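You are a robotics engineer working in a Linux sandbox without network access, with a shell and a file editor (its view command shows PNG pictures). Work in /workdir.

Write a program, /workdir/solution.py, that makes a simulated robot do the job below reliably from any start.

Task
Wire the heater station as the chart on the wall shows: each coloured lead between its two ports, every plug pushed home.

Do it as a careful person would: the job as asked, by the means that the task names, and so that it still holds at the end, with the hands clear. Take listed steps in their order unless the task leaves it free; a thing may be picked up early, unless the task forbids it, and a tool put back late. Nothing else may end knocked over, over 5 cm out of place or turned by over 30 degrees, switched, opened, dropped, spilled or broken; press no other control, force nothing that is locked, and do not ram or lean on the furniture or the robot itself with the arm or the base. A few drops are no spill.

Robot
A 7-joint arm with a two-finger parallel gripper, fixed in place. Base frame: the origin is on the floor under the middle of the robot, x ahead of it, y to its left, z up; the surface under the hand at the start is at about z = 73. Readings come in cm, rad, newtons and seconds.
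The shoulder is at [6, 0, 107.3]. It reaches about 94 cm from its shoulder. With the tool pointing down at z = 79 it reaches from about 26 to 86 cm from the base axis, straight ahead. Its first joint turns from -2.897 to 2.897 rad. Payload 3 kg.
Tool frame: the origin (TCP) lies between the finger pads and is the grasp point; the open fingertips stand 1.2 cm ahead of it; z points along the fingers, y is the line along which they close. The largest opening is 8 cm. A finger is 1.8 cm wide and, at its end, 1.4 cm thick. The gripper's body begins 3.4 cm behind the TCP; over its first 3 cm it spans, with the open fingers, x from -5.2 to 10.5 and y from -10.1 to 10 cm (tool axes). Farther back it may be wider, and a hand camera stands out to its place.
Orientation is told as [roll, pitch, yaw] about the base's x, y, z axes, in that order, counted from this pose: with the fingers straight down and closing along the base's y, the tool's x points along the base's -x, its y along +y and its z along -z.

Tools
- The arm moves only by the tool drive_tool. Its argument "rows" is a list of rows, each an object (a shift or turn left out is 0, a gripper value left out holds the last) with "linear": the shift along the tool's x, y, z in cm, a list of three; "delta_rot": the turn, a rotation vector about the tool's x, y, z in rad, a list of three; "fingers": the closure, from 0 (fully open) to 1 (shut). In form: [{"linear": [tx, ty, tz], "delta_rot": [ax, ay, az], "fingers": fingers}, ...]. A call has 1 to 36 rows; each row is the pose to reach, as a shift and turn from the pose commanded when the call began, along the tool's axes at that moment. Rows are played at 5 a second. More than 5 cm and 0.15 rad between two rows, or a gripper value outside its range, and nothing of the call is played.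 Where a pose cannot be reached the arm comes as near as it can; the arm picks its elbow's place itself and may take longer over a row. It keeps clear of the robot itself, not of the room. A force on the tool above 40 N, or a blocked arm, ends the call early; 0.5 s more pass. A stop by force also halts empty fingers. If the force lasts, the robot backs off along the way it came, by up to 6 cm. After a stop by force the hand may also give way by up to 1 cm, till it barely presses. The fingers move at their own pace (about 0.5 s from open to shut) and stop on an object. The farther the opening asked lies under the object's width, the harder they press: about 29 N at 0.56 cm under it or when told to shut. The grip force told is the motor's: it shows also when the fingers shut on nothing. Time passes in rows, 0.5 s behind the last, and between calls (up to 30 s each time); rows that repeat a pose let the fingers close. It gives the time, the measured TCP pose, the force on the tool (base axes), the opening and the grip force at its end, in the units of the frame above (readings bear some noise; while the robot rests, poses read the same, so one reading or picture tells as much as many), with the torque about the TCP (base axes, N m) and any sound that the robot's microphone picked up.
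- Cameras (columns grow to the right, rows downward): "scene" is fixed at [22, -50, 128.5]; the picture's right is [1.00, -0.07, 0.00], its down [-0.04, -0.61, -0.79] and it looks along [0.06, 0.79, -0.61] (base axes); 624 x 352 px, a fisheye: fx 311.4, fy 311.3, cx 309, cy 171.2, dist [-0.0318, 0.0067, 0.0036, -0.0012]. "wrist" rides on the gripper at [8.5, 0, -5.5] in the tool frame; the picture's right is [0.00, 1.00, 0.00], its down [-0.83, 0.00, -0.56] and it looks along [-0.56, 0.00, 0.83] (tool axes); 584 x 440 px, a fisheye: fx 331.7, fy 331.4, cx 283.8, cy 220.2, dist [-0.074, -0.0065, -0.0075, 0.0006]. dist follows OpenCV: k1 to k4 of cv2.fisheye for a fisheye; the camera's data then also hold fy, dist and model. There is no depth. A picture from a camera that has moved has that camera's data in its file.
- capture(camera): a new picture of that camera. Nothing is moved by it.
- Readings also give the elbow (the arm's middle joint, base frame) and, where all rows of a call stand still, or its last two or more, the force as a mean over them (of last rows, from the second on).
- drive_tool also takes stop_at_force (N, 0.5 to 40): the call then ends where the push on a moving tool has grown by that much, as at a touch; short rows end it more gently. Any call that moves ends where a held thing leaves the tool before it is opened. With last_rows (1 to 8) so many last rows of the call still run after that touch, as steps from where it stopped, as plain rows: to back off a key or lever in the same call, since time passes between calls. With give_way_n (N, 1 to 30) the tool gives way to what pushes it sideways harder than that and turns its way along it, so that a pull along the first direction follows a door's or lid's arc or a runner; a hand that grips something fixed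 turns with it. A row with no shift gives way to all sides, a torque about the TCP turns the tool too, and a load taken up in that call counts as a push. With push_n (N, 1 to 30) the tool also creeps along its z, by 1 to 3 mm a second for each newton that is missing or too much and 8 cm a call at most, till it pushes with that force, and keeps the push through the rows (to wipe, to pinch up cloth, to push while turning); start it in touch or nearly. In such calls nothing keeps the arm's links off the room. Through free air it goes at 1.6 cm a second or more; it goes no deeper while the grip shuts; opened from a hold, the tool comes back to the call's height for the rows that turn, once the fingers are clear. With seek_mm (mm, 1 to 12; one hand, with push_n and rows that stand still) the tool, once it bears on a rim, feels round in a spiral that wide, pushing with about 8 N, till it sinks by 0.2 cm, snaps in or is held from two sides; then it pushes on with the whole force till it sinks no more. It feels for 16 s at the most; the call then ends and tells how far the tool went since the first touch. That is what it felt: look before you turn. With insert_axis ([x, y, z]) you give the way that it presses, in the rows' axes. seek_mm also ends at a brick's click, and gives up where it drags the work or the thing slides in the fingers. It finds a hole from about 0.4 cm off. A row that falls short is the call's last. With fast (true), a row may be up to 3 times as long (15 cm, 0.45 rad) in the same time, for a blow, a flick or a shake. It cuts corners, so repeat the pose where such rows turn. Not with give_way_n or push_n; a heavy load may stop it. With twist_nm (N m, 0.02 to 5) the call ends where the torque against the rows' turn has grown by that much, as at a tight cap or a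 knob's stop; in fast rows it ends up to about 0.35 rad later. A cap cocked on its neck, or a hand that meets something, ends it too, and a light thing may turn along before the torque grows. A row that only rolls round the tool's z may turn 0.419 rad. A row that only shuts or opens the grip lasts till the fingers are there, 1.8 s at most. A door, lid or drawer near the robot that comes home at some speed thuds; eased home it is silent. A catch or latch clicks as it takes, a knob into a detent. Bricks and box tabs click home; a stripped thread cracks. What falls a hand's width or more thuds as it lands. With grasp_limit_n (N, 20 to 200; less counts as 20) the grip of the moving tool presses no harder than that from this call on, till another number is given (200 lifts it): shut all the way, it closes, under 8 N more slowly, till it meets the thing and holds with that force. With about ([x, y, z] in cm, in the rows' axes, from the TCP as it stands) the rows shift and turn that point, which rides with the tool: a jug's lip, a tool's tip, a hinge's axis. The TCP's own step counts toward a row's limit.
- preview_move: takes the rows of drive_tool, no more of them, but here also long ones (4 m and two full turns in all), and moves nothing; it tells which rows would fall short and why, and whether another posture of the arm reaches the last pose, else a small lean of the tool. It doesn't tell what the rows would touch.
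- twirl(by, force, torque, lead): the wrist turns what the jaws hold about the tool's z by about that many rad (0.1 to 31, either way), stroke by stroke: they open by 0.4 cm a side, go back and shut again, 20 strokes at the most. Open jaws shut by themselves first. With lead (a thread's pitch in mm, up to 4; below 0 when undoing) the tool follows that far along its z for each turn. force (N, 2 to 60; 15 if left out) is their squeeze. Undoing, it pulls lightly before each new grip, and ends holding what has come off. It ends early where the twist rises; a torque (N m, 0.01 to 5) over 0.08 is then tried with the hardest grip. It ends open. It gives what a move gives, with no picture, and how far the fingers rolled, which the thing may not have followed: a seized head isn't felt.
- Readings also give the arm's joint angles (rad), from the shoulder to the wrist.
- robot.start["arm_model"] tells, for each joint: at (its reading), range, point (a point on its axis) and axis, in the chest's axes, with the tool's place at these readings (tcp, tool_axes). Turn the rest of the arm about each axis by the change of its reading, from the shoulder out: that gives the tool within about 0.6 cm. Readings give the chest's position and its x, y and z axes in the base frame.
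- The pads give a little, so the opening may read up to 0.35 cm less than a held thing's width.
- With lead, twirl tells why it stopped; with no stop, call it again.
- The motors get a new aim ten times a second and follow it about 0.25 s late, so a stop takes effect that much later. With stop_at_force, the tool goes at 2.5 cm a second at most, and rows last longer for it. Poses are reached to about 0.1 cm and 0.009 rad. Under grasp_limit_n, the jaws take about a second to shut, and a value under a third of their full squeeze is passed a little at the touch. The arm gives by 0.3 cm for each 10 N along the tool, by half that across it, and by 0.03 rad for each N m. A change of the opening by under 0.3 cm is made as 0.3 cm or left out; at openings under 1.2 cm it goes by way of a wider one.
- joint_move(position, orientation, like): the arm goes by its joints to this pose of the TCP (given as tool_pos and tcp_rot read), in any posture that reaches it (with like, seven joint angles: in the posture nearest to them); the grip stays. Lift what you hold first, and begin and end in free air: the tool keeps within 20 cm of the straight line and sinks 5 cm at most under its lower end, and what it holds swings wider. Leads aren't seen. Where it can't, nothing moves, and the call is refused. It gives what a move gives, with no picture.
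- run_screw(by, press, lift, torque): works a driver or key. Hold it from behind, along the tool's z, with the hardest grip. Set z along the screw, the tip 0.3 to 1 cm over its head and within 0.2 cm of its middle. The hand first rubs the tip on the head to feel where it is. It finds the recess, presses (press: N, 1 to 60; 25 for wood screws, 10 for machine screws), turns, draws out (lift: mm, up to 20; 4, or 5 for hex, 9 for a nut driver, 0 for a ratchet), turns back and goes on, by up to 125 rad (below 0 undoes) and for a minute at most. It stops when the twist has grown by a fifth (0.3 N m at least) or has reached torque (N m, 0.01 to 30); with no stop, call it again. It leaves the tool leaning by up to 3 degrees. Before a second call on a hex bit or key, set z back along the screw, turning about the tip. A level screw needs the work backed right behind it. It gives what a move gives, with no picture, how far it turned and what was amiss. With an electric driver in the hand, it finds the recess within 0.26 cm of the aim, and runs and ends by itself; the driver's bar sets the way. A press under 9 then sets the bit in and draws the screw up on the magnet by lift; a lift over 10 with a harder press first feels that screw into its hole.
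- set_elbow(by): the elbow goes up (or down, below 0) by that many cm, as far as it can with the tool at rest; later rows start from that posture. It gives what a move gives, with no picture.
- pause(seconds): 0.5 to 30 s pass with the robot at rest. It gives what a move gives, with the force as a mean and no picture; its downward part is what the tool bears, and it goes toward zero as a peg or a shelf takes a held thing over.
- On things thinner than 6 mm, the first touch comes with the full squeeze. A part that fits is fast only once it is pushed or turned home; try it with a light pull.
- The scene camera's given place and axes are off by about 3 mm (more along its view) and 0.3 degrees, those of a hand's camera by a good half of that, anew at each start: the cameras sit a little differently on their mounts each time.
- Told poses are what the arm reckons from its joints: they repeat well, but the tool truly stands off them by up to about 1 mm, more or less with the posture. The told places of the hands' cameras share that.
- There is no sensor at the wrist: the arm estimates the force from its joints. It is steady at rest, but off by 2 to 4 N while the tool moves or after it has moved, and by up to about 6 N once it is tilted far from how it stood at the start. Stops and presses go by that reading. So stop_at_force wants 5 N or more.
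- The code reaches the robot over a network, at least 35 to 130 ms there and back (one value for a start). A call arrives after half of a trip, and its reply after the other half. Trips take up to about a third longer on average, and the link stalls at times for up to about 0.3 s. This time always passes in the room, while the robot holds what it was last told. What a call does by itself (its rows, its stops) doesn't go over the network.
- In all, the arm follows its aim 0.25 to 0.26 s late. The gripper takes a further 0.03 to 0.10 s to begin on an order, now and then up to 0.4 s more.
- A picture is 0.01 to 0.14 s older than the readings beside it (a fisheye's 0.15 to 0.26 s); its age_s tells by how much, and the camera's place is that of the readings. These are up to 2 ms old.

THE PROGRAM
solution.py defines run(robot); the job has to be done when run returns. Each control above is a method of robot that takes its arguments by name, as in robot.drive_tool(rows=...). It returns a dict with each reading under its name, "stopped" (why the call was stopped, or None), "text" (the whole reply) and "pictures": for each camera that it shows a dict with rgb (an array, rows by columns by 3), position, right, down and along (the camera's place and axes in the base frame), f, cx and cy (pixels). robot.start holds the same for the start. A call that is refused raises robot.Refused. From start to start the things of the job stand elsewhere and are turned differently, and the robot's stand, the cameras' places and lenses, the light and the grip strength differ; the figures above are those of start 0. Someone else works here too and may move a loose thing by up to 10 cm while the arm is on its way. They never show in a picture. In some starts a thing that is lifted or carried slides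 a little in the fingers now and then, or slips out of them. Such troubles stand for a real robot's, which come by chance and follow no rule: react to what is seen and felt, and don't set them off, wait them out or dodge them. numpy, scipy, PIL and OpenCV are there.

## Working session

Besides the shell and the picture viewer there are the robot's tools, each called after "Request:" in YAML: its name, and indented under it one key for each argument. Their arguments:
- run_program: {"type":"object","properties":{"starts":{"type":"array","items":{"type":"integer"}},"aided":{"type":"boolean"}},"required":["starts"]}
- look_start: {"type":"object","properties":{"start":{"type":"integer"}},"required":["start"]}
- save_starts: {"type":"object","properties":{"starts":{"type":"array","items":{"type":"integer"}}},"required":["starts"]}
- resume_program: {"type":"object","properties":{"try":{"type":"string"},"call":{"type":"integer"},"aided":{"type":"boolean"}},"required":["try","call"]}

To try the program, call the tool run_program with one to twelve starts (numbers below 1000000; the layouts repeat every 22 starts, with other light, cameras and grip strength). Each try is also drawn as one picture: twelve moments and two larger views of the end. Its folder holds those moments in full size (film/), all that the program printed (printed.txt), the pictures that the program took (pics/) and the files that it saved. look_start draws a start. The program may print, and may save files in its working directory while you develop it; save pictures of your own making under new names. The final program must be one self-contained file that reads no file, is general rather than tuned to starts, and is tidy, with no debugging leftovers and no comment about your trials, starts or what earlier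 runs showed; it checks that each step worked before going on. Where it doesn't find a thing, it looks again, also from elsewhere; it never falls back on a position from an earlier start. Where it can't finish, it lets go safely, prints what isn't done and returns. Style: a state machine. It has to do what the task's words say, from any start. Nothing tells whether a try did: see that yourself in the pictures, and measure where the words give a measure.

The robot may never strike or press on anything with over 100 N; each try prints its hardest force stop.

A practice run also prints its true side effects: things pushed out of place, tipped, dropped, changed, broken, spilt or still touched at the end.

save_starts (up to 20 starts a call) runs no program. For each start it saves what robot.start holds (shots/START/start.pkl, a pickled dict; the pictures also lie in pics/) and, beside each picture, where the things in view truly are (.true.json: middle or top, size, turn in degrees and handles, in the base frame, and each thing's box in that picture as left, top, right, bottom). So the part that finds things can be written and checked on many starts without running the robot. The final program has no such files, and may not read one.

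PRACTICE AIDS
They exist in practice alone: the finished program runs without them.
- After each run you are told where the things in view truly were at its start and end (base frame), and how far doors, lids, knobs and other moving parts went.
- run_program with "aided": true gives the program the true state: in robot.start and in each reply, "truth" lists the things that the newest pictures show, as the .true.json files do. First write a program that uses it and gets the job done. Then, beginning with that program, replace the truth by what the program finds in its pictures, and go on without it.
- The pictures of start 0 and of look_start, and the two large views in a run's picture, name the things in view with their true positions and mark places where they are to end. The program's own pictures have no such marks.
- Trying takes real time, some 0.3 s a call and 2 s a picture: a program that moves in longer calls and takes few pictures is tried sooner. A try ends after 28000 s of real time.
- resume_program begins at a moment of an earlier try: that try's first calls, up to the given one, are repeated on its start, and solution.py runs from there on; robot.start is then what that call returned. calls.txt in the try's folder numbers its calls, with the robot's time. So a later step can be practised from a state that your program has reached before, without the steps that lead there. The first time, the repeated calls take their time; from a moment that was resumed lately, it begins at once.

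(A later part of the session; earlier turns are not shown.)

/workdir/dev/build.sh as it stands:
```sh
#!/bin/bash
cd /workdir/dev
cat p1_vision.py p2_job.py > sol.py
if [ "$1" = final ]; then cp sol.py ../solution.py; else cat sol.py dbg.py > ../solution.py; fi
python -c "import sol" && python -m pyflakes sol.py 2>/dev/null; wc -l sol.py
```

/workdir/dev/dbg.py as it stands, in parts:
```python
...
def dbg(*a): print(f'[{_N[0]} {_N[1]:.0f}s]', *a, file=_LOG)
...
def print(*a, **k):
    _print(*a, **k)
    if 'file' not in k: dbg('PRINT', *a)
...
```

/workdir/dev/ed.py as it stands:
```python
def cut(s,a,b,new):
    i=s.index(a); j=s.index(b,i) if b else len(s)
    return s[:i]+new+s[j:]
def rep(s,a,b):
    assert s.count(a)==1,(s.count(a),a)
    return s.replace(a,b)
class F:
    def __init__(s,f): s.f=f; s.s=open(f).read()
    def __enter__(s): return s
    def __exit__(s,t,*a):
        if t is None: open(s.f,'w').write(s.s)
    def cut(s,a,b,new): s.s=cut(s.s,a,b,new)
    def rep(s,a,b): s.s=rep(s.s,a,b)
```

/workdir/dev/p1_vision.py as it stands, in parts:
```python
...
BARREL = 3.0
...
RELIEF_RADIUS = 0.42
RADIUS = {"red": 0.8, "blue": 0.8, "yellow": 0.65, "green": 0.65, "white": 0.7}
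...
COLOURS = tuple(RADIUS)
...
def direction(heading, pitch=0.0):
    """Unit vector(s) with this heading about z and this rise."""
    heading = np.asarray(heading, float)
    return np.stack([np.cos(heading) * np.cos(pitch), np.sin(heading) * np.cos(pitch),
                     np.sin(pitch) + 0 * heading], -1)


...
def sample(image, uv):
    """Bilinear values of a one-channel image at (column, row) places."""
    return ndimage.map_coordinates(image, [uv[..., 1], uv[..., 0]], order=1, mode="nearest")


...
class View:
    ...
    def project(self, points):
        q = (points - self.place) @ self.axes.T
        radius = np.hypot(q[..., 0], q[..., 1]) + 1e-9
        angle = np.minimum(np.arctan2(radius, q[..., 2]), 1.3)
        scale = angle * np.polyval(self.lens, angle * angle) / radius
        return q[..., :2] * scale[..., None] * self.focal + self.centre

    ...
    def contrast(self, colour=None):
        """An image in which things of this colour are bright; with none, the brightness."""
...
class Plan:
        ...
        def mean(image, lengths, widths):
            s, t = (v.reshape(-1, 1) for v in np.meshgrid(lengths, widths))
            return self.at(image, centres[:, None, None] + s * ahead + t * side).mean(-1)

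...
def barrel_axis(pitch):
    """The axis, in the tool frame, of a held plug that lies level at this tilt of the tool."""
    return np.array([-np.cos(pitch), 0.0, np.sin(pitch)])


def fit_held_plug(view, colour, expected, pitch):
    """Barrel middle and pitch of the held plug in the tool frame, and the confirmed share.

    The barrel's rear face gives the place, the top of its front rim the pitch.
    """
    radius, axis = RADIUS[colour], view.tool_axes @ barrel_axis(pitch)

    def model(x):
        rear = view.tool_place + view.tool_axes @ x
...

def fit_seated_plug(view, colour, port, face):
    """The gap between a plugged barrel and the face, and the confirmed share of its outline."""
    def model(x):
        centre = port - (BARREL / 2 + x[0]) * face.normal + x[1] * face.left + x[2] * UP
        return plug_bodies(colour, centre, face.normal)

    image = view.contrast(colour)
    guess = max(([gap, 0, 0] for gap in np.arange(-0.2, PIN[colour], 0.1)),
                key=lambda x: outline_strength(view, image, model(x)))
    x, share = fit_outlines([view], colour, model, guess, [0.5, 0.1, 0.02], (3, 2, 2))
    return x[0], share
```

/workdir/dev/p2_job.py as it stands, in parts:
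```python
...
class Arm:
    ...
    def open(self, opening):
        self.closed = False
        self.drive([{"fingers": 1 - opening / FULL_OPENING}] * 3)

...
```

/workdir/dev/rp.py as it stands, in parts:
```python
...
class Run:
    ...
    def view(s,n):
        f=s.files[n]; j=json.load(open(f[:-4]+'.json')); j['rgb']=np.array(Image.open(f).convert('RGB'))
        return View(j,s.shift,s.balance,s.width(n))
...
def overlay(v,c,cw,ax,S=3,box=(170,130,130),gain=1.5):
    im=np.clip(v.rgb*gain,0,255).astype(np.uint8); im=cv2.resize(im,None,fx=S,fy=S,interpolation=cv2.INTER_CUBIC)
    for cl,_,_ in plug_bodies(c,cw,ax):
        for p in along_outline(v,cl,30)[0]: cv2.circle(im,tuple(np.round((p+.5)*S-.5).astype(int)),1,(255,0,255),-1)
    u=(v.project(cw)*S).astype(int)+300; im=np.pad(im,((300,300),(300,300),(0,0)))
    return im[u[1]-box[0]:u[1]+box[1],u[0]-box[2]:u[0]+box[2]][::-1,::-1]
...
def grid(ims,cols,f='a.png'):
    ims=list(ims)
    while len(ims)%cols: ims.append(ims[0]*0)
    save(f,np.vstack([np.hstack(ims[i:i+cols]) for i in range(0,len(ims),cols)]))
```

```bash
cd /workdir/dev && cat > hd.py <<'E'
from rp import *
import re
def cases(pats=('011','012','013')):
    out=[]
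    for pat in pats:
        for d in sorted(glob.glob(f'/workdir/runs/{pat}*')):
            name=d.split('/')[-1]
            try: r=Run(name)
            except Exception as e: continue
            for l in open(d+'/dbg.txt'):
                m=re.match(r'\[(\d+) .*fit_held_plug (\w+) centre \[(.*?)\] exp \[(.*?)\] pitch (\S+) exp (\S+) share (\S+)',l)
                if m:
                    out.append(dict(run=name,n=int(m[1]),c=m[2],cen=np.array(m[3].split(),float),exp=np.array(m[4].split(),float),p=float(m[5]),ep=float(m[6]),share=float(m[7]),r=r))
    return out
if __name__=='__main__':
    C=cases(); print(len(C))
    for k in C:
        if k['share']<0.62 or k['c']=='white': print(k['run'],k['n'],k['c'],k['cen'],k['exp'],k['p'],k['ep'],k['share'])
E
python hd.py
```

```text
145
011_start0 566 red [-0.38 -0.    1.09] [-0.16 -0.    0.98] 12.7 20.7 0.61
011_start0 861 white [0.09 0.02 0.96] [-0.15 -0.    1.27] 19.5 24.6 0.67
011_start0 917 white [-0.25  0.    0.85] [-0.25  0.    0.88] 26.4 26.4 0.62
011_start1 566 red [-0.27  0.    0.76] [-0.19 -0.    0.76] 12.0 14.9 0.56
011_start1 751 red [-0.57 -0.01  0.96] [-0.23 -0.    0.76] 23.2 24.9 0.53
011_start1 753 red [-0.61 -0.01  1.  ] [-0.23 -0.    0.76] 23.8 24.9 0.59
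011_start1 1008 white [-0.14  0.01  0.96] [-0.16  0.    1.07] 19.9 19.9 0.72
012_start1 371 red [ 0.3  -0.01  0.63] [-0.15 -0.    1.02] 14.3 18.3 0.53
012_start1 820 white [-0.26 -0.    1.02] [-0.16 -0.    1.02] 19.3 19.9 0.77
012_start1 868 white [-0.26 -0.    1.  ] [-0.13 -0.    0.93] 18.5 20.2 0.73
012_start4 204 yellow [0.07 0.02 0.8 ] [-0.2  -0.    1.04] 18.5 20.2 0.52
012_start4 690 white [0.73 0.02 1.07] [-0.02  0.    1.36] 28.4 21.5 0.58
012_start4 777 white [-0.44  0.01  0.98] [-0.21  0.    0.89] 19.9 21.1 0.78
012_start4 878 white [-0.17  0.    0.95] [-0.14 -0.    1.02] 19.5 20.1 0.77
012_start4 901 white [-0.2   0.02  0.99] [-0.17  0.    0.96] 20.4 19.8 0.78
012_start4 931 white [-0.1   0.01  0.92] [-0.21  0.    0.98] 23.6 20.1 0.75
012_start4 993 white [-0.31 -0.    1.14] [-0.22 -0.    1.03] 19.7 20.3 0.77
012_start5 718 white [-0.32 -0.    0.82] [-0.26  0.    0.78] 25.2 25.8 0.56
012_start5 762 white [-0.55 -0.02  1.1 ] [-0.26 -0.    0.76] 18.8 20.5 0.69
012_start7 792 white [-0.3   0.    1.21] [-0.14  0.    1.06] 16.8 20.2 0.66
012_start7 844 white [-0.12 -0.    0.92] [-0.18  0.    0.97] 22.3 20.0 0.69
013_start10 840 white [-0.48 -0.01  1.11] [-0.38 -0.    1.08] 19.5 20.6 0.8
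013_start10 895 white [-0.47 -0.01  1.12] [-0.43 -0.    1.08] 18.9 20.0 0.86
013_start13 617 white [-0.48  0.    0.98] [-0.38  0.    0.98] 20.0 21.1 0.78
013_start13 711 white [-0.41  0.01  1.08] [-0.39 -0.    1.06] 19.8 19.8 0.7
013_start14 342 red [-0.49  0.    0.8 ] [-0.42  0.    0.81] 21.9 23.1 0.38
013_start14 344 red [-0.48  0.01  0.79] [-0.42  0.    0.81] 21.9 23.1 0.48
013_start14 346 red [-0.48  0.01  0.79] [-0.42  0.    0.81] 21.9 23.1 0.5
013_start14 695 white [-0.55  0.01  1.3 ] [-0.24  0.    1.12] 21.4 28.3 0.78
013_start14 745 white [-0.61  0.01  1.28] [-0.38 -0.    1.08] 19.2 20.3 0.75
013_start17 246 yellow [-0.79  0.    1.3 ] [-0.37  0.    1.08] 17.8 20.7 0.56
013_start17 459 green [-1.   -0.01  1.55] [-0.37  0.    1.09] 14.8 20.5 0.56
013_start17 727 white [0.59 0.01 0.16] [-0.36  0.    1.01] 32.5 28.5 0.36
013_start17 729 white [-1.64  0.03  1.59] [-0.36  0.    1.01] 32.0 28.5 0.44
013_start17 731 white [-1.72  0.02  1.64] [-0.36  0.    1.01] 32.0 28.5 0.41
013_start17 783 white [-0.15  0.    1.03] [-0.19 -0.    1.2 ] 25.0 25.0 0.73
013_start17 829 white [-0.69  0.01  1.01] [-0.44  0.    0.93] 22.0 23.1 0.47
013_start17 831 white [-0.6   0.01  0.97] [-0.44  0.    0.93] 22.5 23.1 0.45
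013_start17 833 white [-0.65  0.01  0.99] [-0.44  0.    0.93] 22.0 23.1 0.39
013_start17 870 white [-0.74  0.01  1.03] [-0.45  0.    0.95] 23.0 25.3 0.36
013_start17 872 white [-0.14 -0.01  0.43] [-0.45  0.    0.95] 31.1 25.3 0.22
013_start17 874 white [-0.57  0.02  0.69] [-0.45  0.    0.95] 31.1 25.3 0.23
013_start17 911 white [-0.22  0.04  0.45] [-0.54  0.    0.88] 31.2 24.9 0.2
013_start17 913 white [ 0.65  0.03 -0.11] [-0.54  0.    0.88] 30.6 24.9 0.25
013_start17 915 white [-0.17  0.01  0.4 ] [-0.54  0.    0.88] 31.2 24.9 0.23
013_start17 952 white [-0.56 -0.    0.79] [-0.5  -0.    0.86] 24.4 24.4 0.39
013_start17 954 white [-0.52  0.    0.77] [-0.5  -0.    0.86] 24.4 24.4 0.3
013_start17 956 white [-0.73  0.    0.91] [-0.5  -0.    0.86] 24.4 24.4 0.41
013_start17 993 white [-0.61  0.    0.86] [-0.48 -0.    0.93] 23.6 24.8 0.39
013_start17 995 white [-0.72 -0.    0.95] [-0.48 -0.    0.93] 23.6 24.8 0.39
013_start17 997 white [-0.62  0.01  0.87] [-0.48 -0.    0.93] 23.6 24.8 0.36
013_start17 1034 white [-0.7 -0.   0.7] [-0.46 -0.    0.85] 30.7 25.0 0.27
013_start17 1036 white [-0.75  0.    0.94] [-0.46 -0.    0.85] 24.4 25.0 0.42
013_start17 1038 white [-0.67 -0.    0.7 ] [-0.46 -0.    0.85] 30.7 25.0 0.42
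013_start17 1075 white [-0.62 -0.    0.96] [-0.41  0.    0.89] 24.2 24.8 0.5
013_start21 663 white [-0.34  0.01  1.14] [-0.27  0.    1.05] 21.6 27.9 0.78
013_start21 714 white [-0.45  0.01  1.03] [-0.33 -0.    0.99] 18.9 20.1 0.83
```

```bash
cd /workdir/dev && cat > t11.py <<'E'
from hd import *
C={(k['run'],k['n']):k for k in cases(('013',))}
ims=[]
for key in [('013_start17',727),('013_start17',829),('013_start17',911),('013_start17',783),('013_start14',342),('013_start13',617)]:
    k=C[key]; v=k['r'].view(k['n'])
    cw=v.tool_place+v.tool_axes@k['exp']; u=v.project(cw).astype(int)
    im=v.rgb[u[1]-70:u[1]+55,u[0]-55:u[0]+55]
    im=255*(im/np.percentile(im,98))**0.7
    ims.append(cv2.resize(im,None,fx=4,fy=4,interpolation=cv2.INTER_CUBIC)[::-1,::-1])
grid(ims,3)
E
python t11.py
```

```text
(no output)
```

View /workdir/dev/a.png

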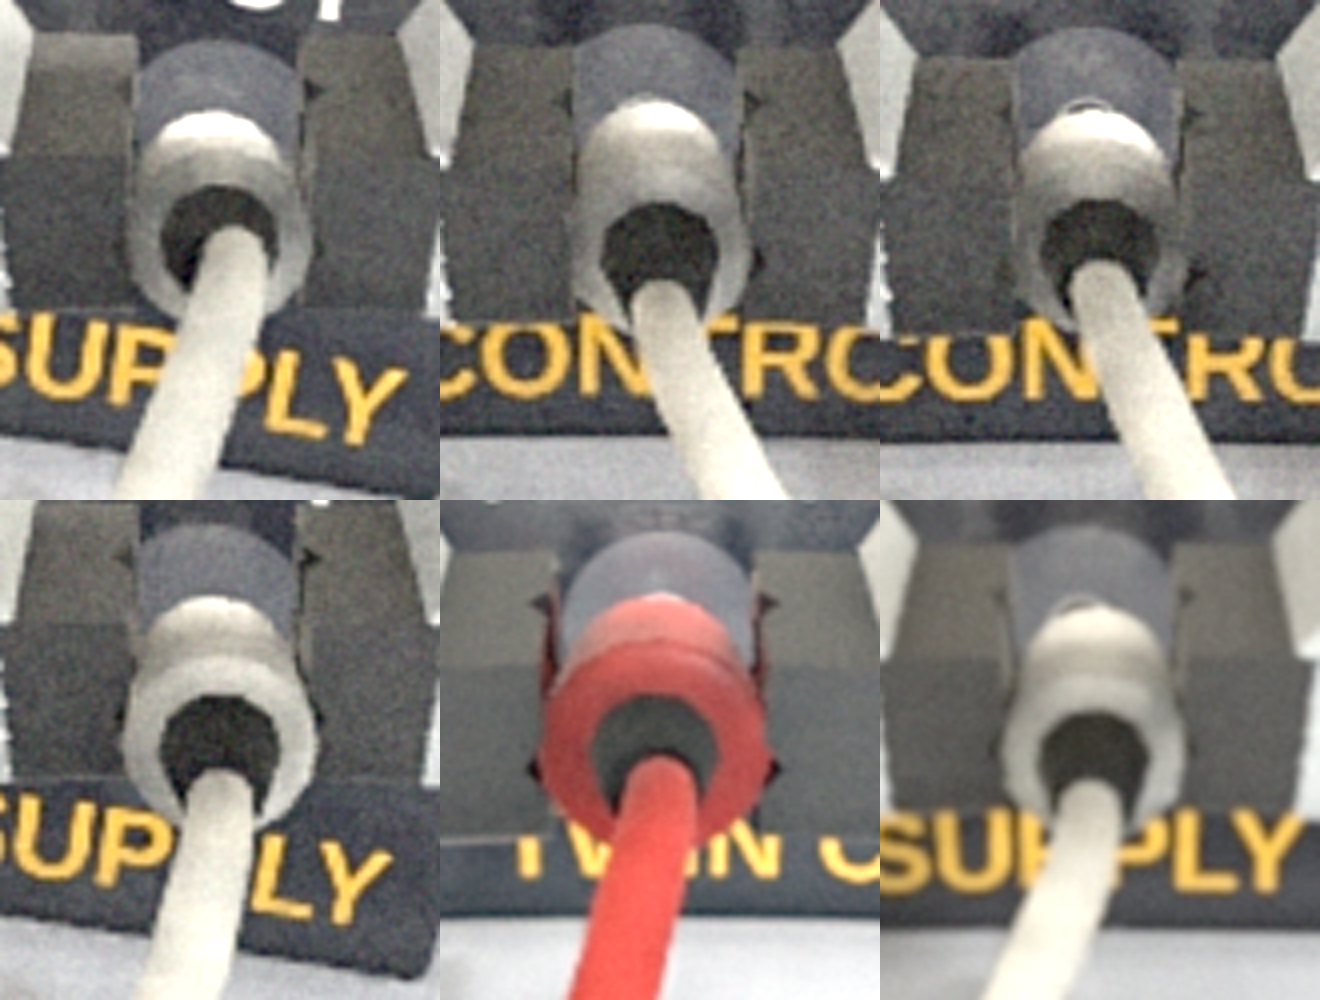

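```bash
cd /workdir/dev && cat > t12.py <<'E'
from hd import *
import time
def fit2(view, colour, expected, pitch):
    radius, axis, down = RADIUS[colour], barrel_axis(pitch), barrel_axis(pitch + np.pi / 2)

    def steps(image, centres, pitch, radius, degrees, margins=(-0.035, 0.035)):
        across, up, _ = direction(np.radians(degrees)).T
        ring = across[:, None] * [0, 1, 0] - up[:, None] * barrel_axis(pitch + np.pi / 2)
        inner, outer = (sample(image, view.project(view.tool_place + (
            centres[..., None, :] + (radius + margin) * ring) @ view.tool_axes.T)) for margin in margins)
        return inner - outer

    image, sides = view.contrast(colour), np.linspace(-40, 20, 10)
    rear = expected - BARREL / 2 * axis
    for reach in (1.4, 0.1):
        ahead, lower = np.meshgrid(np.linspace(-reach, reach, 29), np.linspace(-reach, reach, 101))
        rears = rear + ahead.reshape(-1, 1) * axis + lower.reshape(-1, 1) * down
        edges = np.hstack([steps(image, rears + 0.1 * axis, pitch, radius, np.r_[sides, 180 - sides]),
                           -steps(image, rears, pitch, RELIEF_RADIUS-0.01, np.linspace(-10, 190, 20))])
        best = np.argmax((np.sign(edges) * np.sqrt(np.abs(edges))).sum(1))
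        rear = rears[best]
    share = np.mean(edges[best] > 0.25 * np.median(edges[best]).clip(12))

    def rim_step(trial):
        return (np.median(steps(tint, rear + (BARREL - 0.05) * barrel_axis(trial), trial, radius,
                                np.linspace(45, 135, 15), (-0.09, 0.05))) * np.exp(-0.5 * ((trial - pitch) / 0.25) ** 2))

    tint = view.tint(colour)
    pitch = max(pitch + np.linspace(-0.5, 0.15, 66), key=rim_step)
    return rear + BARREL / 2 * barrel_axis(pitch), pitch, share, np.median(edges[best])
if __name__=='__main__':
  C=cases(); D=[]
  for k in C:
    v=k['r'].view(k['n']); t=time.time()
    cen,p,share,med=fit2(v,k['c'],k['exp'],np.radians(k['ep']))
    P=np.radians(k['p']); d=(cen+1.5*barrel_axis(p))-(k['cen']+1.5*barrel_axis(P)); d=np.array([d@barrel_axis(P),d@barrel_axis(P+np.pi/2),np.degrees(p)-k['p']])
    if k['share']>0.62: D.append((k['c'],d))
    if k['share']<0.62 or share<0.9 or abs(d[0])>0.2 or abs(d[1])>0.05: print(k['run'],k['n'],k['c'],'old',k['cen'][::2],k['p'],k['share'],'new',cen[::2],round(np.degrees(p),1),round(share,2),round(med),'exp',k['exp'][::2],k['ep'],d)
  for c in COLOURS:
    a=np.array([d for cc,d in D if cc==c]); print(c,len(a),a.mean(0),a.std(0))
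  print(time.time()-t)
E
python t12.py
```

```text
011_start0 566 red old [-0.38  1.09] 12.7 0.61 new [-0.31  1.04] 13.8 1.0 19 exp [-0.16  0.98] 20.7 [-0.08  0.    1.12]
011_start0 802 blue old [-0.33  0.88] 31.2 0.77 new [-0.32  0.86] 31.7 0.82 11 exp [-0.2  0.9] 30.6 [-0.02 -0.    0.55]
011_start1 566 red old [-0.27  0.76] 12.0 0.56 new [-0.25  0.73] 12.6 1.0 22 exp [-0.19  0.76] 14.9 [-0.03 -0.01  0.61]
011_start1 751 red old [-0.57  0.96] 23.2 0.53 new [-0.5   0.91] 23.8 1.0 12 exp [-0.23  0.76] 24.9 [-0.09 -0.    0.55]
011_start1 753 red old [-0.61  1.  ] 23.8 0.59 new [-0.53  0.94] 23.8 1.0 12 exp [-0.23  0.76] 24.9 [-0.1  -0.03 -0.05]
012_start1 371 red old [0.3  0.63] 14.3 0.53 new [0.15 0.72] 14.3 1.0 21 exp [-0.15  1.02] 18.3 [ 0.16  0.05 -0.01]
012_start4 204 yellow old [0.07 0.8 ] 18.5 0.52 new [-0.03  0.87] 19.1 0.92 19 exp [-0.2   1.04] 20.2 [0.11 0.05 0.55]
012_start4 690 white old [0.73 1.07] 28.4 0.58 new [0.8 1. ] 28.9 1.0 42 exp [-0.02  1.36] 21.5 [-0.09 -0.01  0.55]
012_start5 718 white old [-0.32  0.82] 25.2 0.56 new [-0.32  0.81] 25.2 1.0 27 exp [-0.26  0.78] 25.8 [-0.01 -0.01  0.03]
012_start7 238 yellow old [-0.08  1.27] 19.0 0.64 new [1.03 0.48] 21.8 0.8 18 exp [-0.11  1.15] 20.1 [-1.31 -0.32  2.82]
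013_start10 660 yellow old [-0.52  1.26] 18.7 0.73 new [-0.57  1.3 ] 19.8 1.0 14 exp [-0.38  1.19] 19.8 [0.06 0.05 1.1 ]
013_start14 244 yellow old [-0.63  1.24] 19.3 0.77 new [-0.52  1.15] 19.4 1.0 20 exp [-0.35  1.14] 20.5 [-0.13 -0.05  0.05]
013_start14 342 red old [-0.49  0.8 ] 21.9 0.38 new [-0.47  0.79] 22.5 1.0 15 exp [-0.42  0.81] 23.1 [-0.02  0.01  0.63]
013_start14 344 red old [-0.48  0.79] 21.9 0.48 new [-0.41  0.73] 22.0 0.98 15 exp [-0.42  0.81] 23.1 [-0.09 -0.02  0.05]
013_start14 346 red old [-0.48  0.79] 21.9 0.5 new [-0.51  0.78] 22.0 0.98 14 exp [-0.42  0.81] 23.1 [ 0.02 -0.02  0.05]
013_start17 246 yellow old [-0.79  1.3 ] 17.8 0.56 new [-0.82  1.31] 18.4 1.0 17 exp [-0.37  1.08] 20.7 [0.03 0.02 0.61]
013_start17 459 green old [-1.    1.55] 14.8 0.56 new [-0.9   1.46] 15.3 0.95 6 exp [-0.37  1.09] 20.5 [-0.12 -0.04  0.54]
013_start17 727 white old [0.59 0.16] 32.5 0.36 new [-0.52  1.  ] 27.4 1.0 20 exp [-0.36  1.01] 28.5 [ 1.38 -0.02 -5.15]
013_start17 729 white old [-1.64  1.59] 32.0 0.44 new [-0.48  0.98] 27.4 0.95 19 exp [-0.36  1.01] 28.5 [-1.32 -0.03 -4.65]
013_start17 731 white old [-1.72  1.64] 32.0 0.41 new [-0.47  0.97] 27.4 0.95 18 exp [-0.36  1.01] 28.5 [-1.42 -0.02 -4.65]
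013_start17 829 white old [-0.69  1.01] 22.0 0.47 new [-0.61  0.96] 22.5 0.85 19 exp [-0.44  0.93] 23.1 [-0.09 -0.    0.53]
013_start17 831 white old [-0.6   0.97] 22.5 0.45 new [-0.57  0.95] 23.1 0.88 18 exp [-0.44  0.93] 23.1 [-0.03  0.    0.6 ]
013_start17 833 white old [-0.65  0.99] 22.0 0.39 new [-0.54  0.92] 23.1 0.85 18 exp [-0.44  0.93] 23.1 [-0.13  0.01  1.1 ]
013_start17 870 white old [-0.74  1.03] 23.0 0.36 new [-0.75  1.03] 23.0 0.85 11 exp [-0.45  0.95] 25.3 [0.01 0.   0.01]
013_start17 872 white old [-0.14  0.43] 31.1 0.22 new [-0.82  1.08] 23.0 0.9 13 exp [-0.45  0.95] 25.3 [ 0.9  -0.01 -8.09]
013_start17 874 white old [-0.57  0.69] 31.1 0.23 new [-0.73  1.01] 23.0 0.92 12 exp [-0.45  0.95] 25.3 [ 0.29 -0.02 -8.09]
013_start17 911 white old [-0.22  0.45] 31.2 0.2 new [-0.65  0.89] 24.3 0.85 9 exp [-0.54  0.88] 24.9 [ 0.58 -0.03 -6.87]
013_start17 913 white old [ 0.65 -0.11] 30.6 0.25 new [-0.7   0.91] 23.8 0.82 10 exp [-0.54  0.88] 24.9 [ 1.67  0.01 -6.85]
013_start17 915 white old [-0.17  0.4 ] 31.2 0.23 new [-0.55  0.83] 24.9 0.78 9 exp [-0.54  0.88] 24.9 [ 0.54  0.01 -6.3 ]
013_start17 952 white old [-0.56  0.79] 24.4 0.39 new [-0.71  0.89] 24.4 0.98 15 exp [-0.5   0.86] 24.4 [0.17 0.03 0.  ]
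013_start17 954 white old [-0.52  0.77] 24.4 0.3 new [-0.7   0.88] 24.4 1.0 14 exp [-0.5   0.86] 24.4 [0.2  0.02 0.  ]
013_start17 956 white old [-0.73  0.91] 24.4 0.41 new [-0.7  0.9] 25.0 1.0 13 exp [-0.5   0.86] 24.4 [-0.03  0.02  0.57]
013_start17 993 white old [-0.61  0.86] 23.6 0.39 new [-0.71  0.93] 23.7 0.98 14 exp [-0.48  0.93] 24.8 [0.12 0.02 0.05]
013_start17 995 white old [-0.72  0.95] 23.6 0.39 new [-0.72  0.93] 23.7 0.92 13 exp [-0.48  0.93] 24.8 [-0.01 -0.01  0.05]
013_start17 997 white old [-0.62  0.87] 23.6 0.36 new [-0.69  0.91] 23.7 0.98 13 exp [-0.48  0.93] 24.8 [0.08 0.01 0.05]
013_start17 1034 white old [-0.7  0.7] 30.7 0.27 new [-0.68  0.87] 24.4 0.85 13 exp [-0.46  0.85] 25.0 [ 0.07 -0.01 -6.27]
013_start17 1036 white old [-0.75  0.94] 24.4 0.42 new [-0.71  0.92] 25.0 0.92 11 exp [-0.46  0.85] 25.0 [-0.04  0.01  0.6 ]
013_start17 1038 white old [-0.67  0.7 ] 30.7 0.42 new [-0.73  0.9 ] 24.4 0.9 13 exp [-0.46  0.85] 25.0 [ 0.14 -0.02 -6.27]
013_start17 1075 white old [-0.62  0.96] 24.2 0.5 new [-0.65  0.98] 24.2 0.98 15 exp [-0.41  0.89] 24.8 [0.04 0.   0.03]
013_start21 535 red old [-0.62  0.97] 19.9 0.72 new [-0.36  0.8 ] 20.5 1.0 15 exp [-0.46  0.92] 21.1 [-0.3  -0.05  0.63]
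red 22 [-0.09 -0.01  0.52] [0.08 0.02 0.29]
blue 23 [-0.09 -0.01  0.54] [0.04 0.01 0.21]
yellow 22 [-0.11 -0.02  0.57] [0.27 0.07 0.61]
green 21 [-0.07 -0.01  0.42] [0.06 0.02 0.32]
white 21 [-0.06 -0.01  0.62] [0.05 0.02 0.31]
0.0787193775177002
```

```bash
cd /workdir/dev && sed -i 's/RELIEF_RADIUS-0.01/RELIEF_RADIUS/' t12.py && python t12.py | grep -v start17 | cut -c1-170 | tail -14 && cat > t11.py <<'E'
from t12 import *
C={(k['run'],k['n']):k for k in cases()}
ims=[]
for key in [('012_start7',238),('013_start21',535),('012_start4',690),('013_start17',459)]:
    k=C[key]; v=k['r'].view(k['n'])
    cen,p,share,med=fit2(v,k['c'],k['exp'],np.radians(k['ep']))
    ims.append(overlay(v,k['c'],v.tool_place+v.tool_axes@cen,v.tool_axes@barrel_axis(p)))
grid(ims,4)
E
python t11.py
```

```text
012_start7 238 yellow old [-0.08  1.27] 19.0 0.64 new [1.   0.51] 21.8 0.8 18 exp [-0.11  1.15] 20.1 [-1.27 -0.29  2.82]
013_start10 660 yellow old [-0.52  1.26] 18.7 0.73 new [-0.58  1.32] 19.8 1.0 15 exp [-0.38  1.19] 19.8 [0.08 0.07 1.1 ]
013_start13 329 red old [-0.77  1.16] 19.0 0.72 new [-0.74  1.09] 17.9 0.98 10 exp [-0.44  1.01] 20.2 [-0.05 -0.08 -1.09]
013_start14 155 yellow old [-0.5   1.18] 18.2 0.8 new [-0.46  1.19] 19.4 1.0 23 exp [-0.32  1.14] 20.5 [-0.03  0.05  1.15]
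013_start14 342 red old [-0.49  0.8 ] 21.9 0.38 new [-0.51  0.81] 22.0 1.0 16 exp [-0.42  0.81] 23.1 [0.02 0.   0.05]
013_start14 344 red old [-0.48  0.79] 21.9 0.48 new [-0.43  0.76] 22.0 0.98 15 exp [-0.42  0.81] 23.1 [-0.06 -0.01  0.05]
013_start14 346 red old [-0.48  0.79] 21.9 0.5 new [-0.51  0.79] 21.4 0.98 14 exp [-0.42  0.81] 23.1 [ 0.02 -0.03 -0.52]
013_start21 535 red old [-0.62  0.97] 19.9 0.72 new [-0.38  0.83] 20.5 1.0 15 exp [-0.46  0.92] 21.1 [-0.27 -0.03  0.63]
red 22 [-0.06 -0.01  0.16] [0.07 0.02 0.39]
blue 23 [-0.05 -0.01  0.16] [0.04 0.01 0.26]
yellow 22 [-0.06 -0.01  0.41] [0.27 0.07 0.64]
green 21 [-0.02  0.    0.22] [0.06 0.02 0.27]
white 21 [-0.02 -0.01  0.18] [0.05 0.01 0.27]
0.07052087783813477
```

View /workdir/dev/a.png

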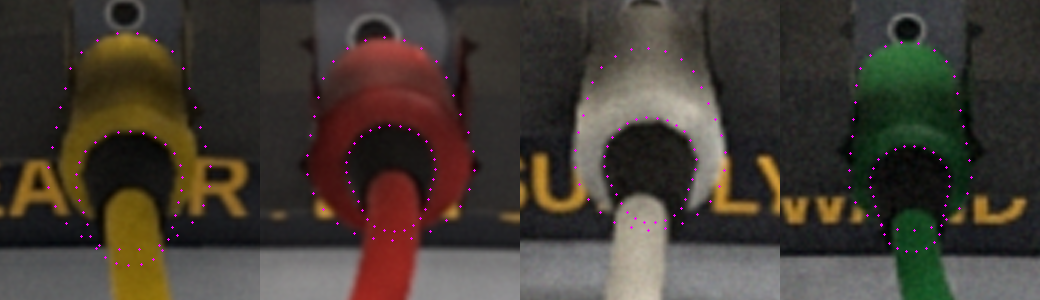

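```bash
cd /workdir/dev && python - <<'E'
from ed import *
with F('p1_vision.py') as f:
    f.cut('def fit_held_plug(','def fit_seated_plug(','''def rim_steps(view, image, centres, pitch, radius, degrees, inside=0.035, outside=0.035):
    """Steps in the image across an arc round the axis of a held plug; 90 degrees is its top."""
    across, up, _ = direction(np.radians(degrees)).T
    ring = across[:, None] * [0, 1, 0] - up[:, None] * barrel_axis(pitch + np.pi / 2)
    inner, outer = (sample(image, view.project(view.tool_place + (centres[..., None, :] + r * ring) @ view.tool_axes.T))
                    for r in (radius - inside, radius + outside))
    return inner - outer


def fit_held_plug(view, colour, expected, pitch):
    """Barrel middle and pitch of the held plug in the tool frame, and the confirmed share of its edges.

    The strain relief and the sides of the rear face give the place, the top of the front rim the pitch.
    """
    radius, axis, down = RADIUS[colour], barrel_axis(pitch), barrel_axis(pitch + np.pi / 2)
    image, tint, sides = view.contrast(colour), view.tint(colour), np.linspace(-35, 25, 8)
    rear = expected - BARREL / 2 * axis
    for reach in (1.4, 0.1):
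        shifts = np.stack(np.meshgrid(np.linspace(-reach, reach, 29), np.linspace(-reach, reach, 101)), -1).reshape(-1, 2)
        rears = rear + shifts @ [axis, down]
        edges = np.hstack([rim_steps(view, image, rears + 0.1 * axis, pitch, radius, np.r_[sides, 180 - sides]),
                           -rim_steps(view, image, rears, pitch, RELIEF_RADIUS, np.linspace(-15, 195, 30))])
        best = np.argmax((np.sign(edges) * np.sqrt(np.abs(edges))).sum(1) * (1 - 0.08 * (shifts ** 2).sum(1)))
        rear = rears[best]

    def front_rim(trial):
        front = rear + (BARREL - 0.05) * barrel_axis(trial)
        steps = rim_steps(view, tint, front, trial, radius, np.linspace(45, 135, 15), 0.09, 0.05)
        return np.median(steps) * np.exp(-0.5 * ((trial - pitch) / 0.25) ** 2)

    pitch = max(pitch + np.linspace(-0.5, 0.15, 66), key=front_rim)
    return rear + BARREL / 2 * barrel_axis(pitch), pitch, np.mean(edges[best] > max(np.median(edges[best]) / 4, 2))


''')
E
./build.sh; cat > t12.py <<'E'
from hd import *
C=cases(); D=[]; S=[]
for k in C:
    v=k['r'].view(k['n'])
    cen,p,share=fit_held_plug(v,k['c'],k['exp'],np.radians(k['ep'])); S.append(share)
    P=np.radians(k['p']); d=(cen+1.5*barrel_axis(p))-(k['cen']+1.5*barrel_axis(P)); d=np.array([d@barrel_axis(P),d@barrel_axis(P+np.pi/2),np.degrees(p)-k['p']])
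    if k['share']>0.62: D.append((k['c'],d))
    if share<0.9 or k['share']>0.5 and (abs(d[0])>0.2 or abs(d[1])>0.05): print(k['run'],k['n'],k['c'],'old',k['cen'][::2],k['p'],k['share'],'new',cen[::2],round(np.degrees(p),1),round(share,2),'exp',k['exp'][::2],k['ep'],d)
for c in COLOURS:
    a=np.array([d for cc,d in D if cc==c]); print(c,len(a),a.mean(0),a.std(0))
# negatives: wrong colour, or pictures without a held plug
N=[]
for k in C[::6]:
    v=k['r'].view(k['n']); other=[c for c in COLOURS if c!=k['c']]
    N.append([fit_held_plug(v,c,k['exp'],np.radians(k['ep']))[2] for c in other]); print(k['c'],dict(zip(other,np.round(N[-1],2))))
E
python t12.py
```

```text
1539 sol.py
011_start0 802 blue old [-0.33  0.88] 31.2 0.77 new [-0.33  0.86] 31.2 0.87 exp [-0.2  0.9] 30.6 [-0.01 -0.01 -0.03]
012_start1 558 green old [-0.58  1.41] 18.9 0.78 new [-0.38  1.26] 19.5 1.0 exp [-0.16  1.02] 21.2 [-0.24 -0.06  0.58]
012_start7 238 yellow old [-0.08  1.27] 19.0 0.64 new [-0.19  1.33] 19.0 0.85 exp [-0.11  1.15] 20.1 [ 0.13  0.02 -0.05]
012_start7 792 white old [-0.3   1.21] 16.8 0.66 new [-0.2   1.13] 16.8 1.0 exp [-0.14  1.06] 20.2 [-0.12 -0.05 -0.04]
013_start13 329 red old [-0.77  1.16] 19.0 0.72 new [-0.62  1.05] 19.1 1.0 exp [-0.44  1.01] 20.2 [-0.18 -0.06  0.05]
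013_start14 244 yellow old [-0.63  1.24] 19.3 0.77 new [-0.48  1.13] 19.4 1.0 exp [-0.35  1.14] 20.5 [-0.18 -0.05  0.05]
013_start14 632 blue old [-0.64  1.1 ] 19.8 0.83 new [-0.46  0.98] 19.7 1.0 exp [-0.35  0.97] 20.3 [-0.21 -0.06 -0.07]
013_start17 459 green old [-1.    1.55] 14.8 0.56 new [-0.79  1.39] 15.3 0.98 exp [-0.37  1.09] 20.5 [-0.25 -0.09  0.54]
013_start17 537 green old [-0.73  1.29] 18.7 0.67 new [-0.55  1.16] 19.4 1.0 exp [-0.35  1.14] 20.5 [-0.21 -0.05  0.65]
013_start17 829 white old [-0.69  1.01] 22.0 0.47 new [-0.63  0.97] 22.0 0.89 exp [-0.44  0.93] 23.1 [-0.07 -0.02 -0.05]
013_start17 831 white old [-0.6   0.97] 22.5 0.45 new [-0.58  0.95] 22.5 0.87 exp [-0.44  0.93] 23.1 [-0.03 -0.01  0.03]
013_start17 833 white old [-0.65  0.99] 22.0 0.39 new [-0.55  0.92] 22.5 0.87 exp [-0.44  0.93] 23.1 [-0.12 -0.01  0.53]
013_start17 870 white old [-0.74  1.03] 23.0 0.36 new [-0.74  1.03] 23.0 0.87 exp [-0.45  0.95] 25.3 [0.   0.   0.01]
013_start17 872 white old [-0.14  0.43] 31.1 0.22 new [-0.79  1.06] 22.4 0.89 exp [-0.45  0.95] 25.3 [ 0.87 -0.03 -8.66]
013_start17 874 white old [-0.57  0.69] 31.1 0.23 new [-0.72  1.02] 23.0 0.89 exp [-0.45  0.95] 25.3 [ 0.29 -0.01 -8.09]
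013_start17 911 white old [-0.22  0.45] 31.2 0.2 new [-0.58  0.84] 23.8 0.89 exp [-0.54  0.88] 24.9 [ 0.5  -0.05 -7.45]
013_start17 913 white old [ 0.65 -0.11] 30.6 0.25 new [-0.64  0.88] 23.8 0.85 exp [-0.54  0.88] 24.9 [ 1.6   0.02 -6.85]
013_start17 915 white old [-0.17  0.4 ] 31.2 0.23 new [-0.5  0.8] 24.3 0.8 exp [-0.54  0.88] 24.9 [ 0.48 -0.01 -6.87]
013_start17 995 white old [-0.72  0.95] 23.6 0.39 new [-0.68  0.91] 23.7 0.89 exp [-0.48  0.93] 24.8 [-0.05 -0.02  0.05]
013_start17 997 white old [-0.62  0.87] 23.6 0.36 new [-0.61  0.87] 23.7 0.89 exp [-0.48  0.93] 24.8 [-0.01  0.    0.05]
013_start17 1034 white old [-0.7  0.7] 30.7 0.27 new [-0.56  0.8 ] 24.4 0.85 exp [-0.46  0.85] 25.0 [-0.08 -0.   -6.27]
013_start17 1038 white old [-0.67  0.7 ] 30.7 0.42 new [-0.71  0.91] 24.4 0.83 exp [-0.46  0.85] 25.0 [ 0.14 -0.   -6.27]
013_start19 427 green old [-0.53  1.28] 19.1 0.77 new [-0.39  1.17] 19.2 1.0 exp [-0.36  1.14] 20.3 [-0.17 -0.06  0.05]
013_start21 535 red old [-0.62  0.97] 19.9 0.72 new [-0.4   0.83] 20.5 0.98 exp [-0.46  0.92] 21.1 [-0.25 -0.04  0.63]
red 22 [-0.13 -0.02  0.37] [0.05 0.02 0.27]
blue 23 [-0.11 -0.02  0.26] [0.05 0.02 0.29]
yellow 22 [-0.08 -0.02  0.26] [0.08 0.02 0.28]
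green 21 [-0.11 -0.02  0.22] [0.07 0.02 0.28]
white 21 [-0.07 -0.02  0.26] [0.06 0.02 0.29]
yellow {'red': np.float64(0.96), 'blue': np.float64(0.59), 'green': np.float64(0.91), 'white': np.float64(0.59)}
red {'blue': np.float64(0.61), 'yellow': np.float64(0.96), 'green': np.float64(0.59), 'white': np.float64(0.83)}
yellow {'red': np.float64(0.85), 'blue': np.float64(0.65), 'green': np.float64(1.0), 'white': np.float64(0.65)}
blue {'red': np.float64(0.61), 'yellow': np.float64(0.65), 'green': np.float64(0.04), 'white': np.float64(0.76)}
red {'blue': np.float64(0.52), 'yellow': np.float64(1.0), 'green': np.float64(0.54), 'white': np.float64(0.78)}
white {'red': np.float64(0.24), 'blue': np.float64(0.48), 'yellow': np.float64(0.41), 'green': np.float64(0.0)}
green {'red': np.float64(0.3), 'blue': np.float64(0.11), 'yellow': np.float64(0.15), 'white': np.float64(0.63)}
white {'red': np.float64(0.46), 'blue': np.float64(0.63), 'yellow': np.float64(0.83), 'green': np.float64(0.02)}
blue {'red': np.float64(0.52), 'yellow': np.float64(0.52), 'green': np.float64(0.0), 'white': np.float64(0.41)}
white {'red': np.float64(0.5), 'blue': np.float64(0.5), 'yellow': np.float64(0.83), 'green': np.float64(0.0)}
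blue {'red': np.float64(0.54), 'yellow': np.float64(0.52), 'green': np.float64(0.02), 'white': np.float64(0.35)}
green {'red': np.float64(0.43), 'blue': np.float64(0.26), 'yellow': np.float64(0.02), 'white': np.float64(0.52)}
red {'blue': np.float64(0.61), 'yellow': np.float64(0.91), 'green': np.float64(0.57), 'white': np.float64(0.83)}
red {'blue': np.float64(0.61), 'yellow': np.float64(0.93), 'green': np.float64(0.59), 'white': np.float64(0.85)}
white {'red': np.float64(0.33), 'blue': np.float64(0.48), 'yellow': np.float64(0.04), 'green': np.float64(0.0)}
red {'blue': np.float64(0.63), 'yellow': np.float64(0.91), 'green': np.float64(0.54), 'white': np.float64(0.83)}
white {'red': np.float64(0.74), 'blue': np.float64(0.48), 'yellow': np.float64(0.52), 'green': np.float64(0.0)}
green {'red': np.float64(0.5), 'blue': np.float64(0.22), 'yellow': np.float64(0.04), 'white': np.float64(0.67)}
white {'red': np.float64(0.5), 'blue': np.float64(0.5), 'yellow': np.float64(0.91), 'green': np.float64(0.0)}
white {'red': np.float64(0.35), 'blue': np.float64(0.46), 'yellow': np.float64(0.46), 'green': np.float64(0.0)}
white {'red': np.float64(0.15), 'blue': np.float64(0.41), 'yellow': np.float64(0.3), 'green': np.float64(0.0)}
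white {'red': np.float64(0.5), 'blue': np.float64(0.46), 'yellow': np.float64(0.59), 'green': np.float64(0.0)}
green {'red': np.float64(0.43), 'blue': np.float64(0.35), 'yellow': np.float64(0.5), 'white': np.float64(0.43)}
blue {'red': np.float64(0.5), 'yellow': np.float64(0.48), 'green': np.float64(0.04), 'white': np.float64(0.76)}
white {'red': np.float64(0.28), 'blue': np.float64(0.52), 'yellow': np.float64(0.5), 'green': np.float64(0.0)}
```

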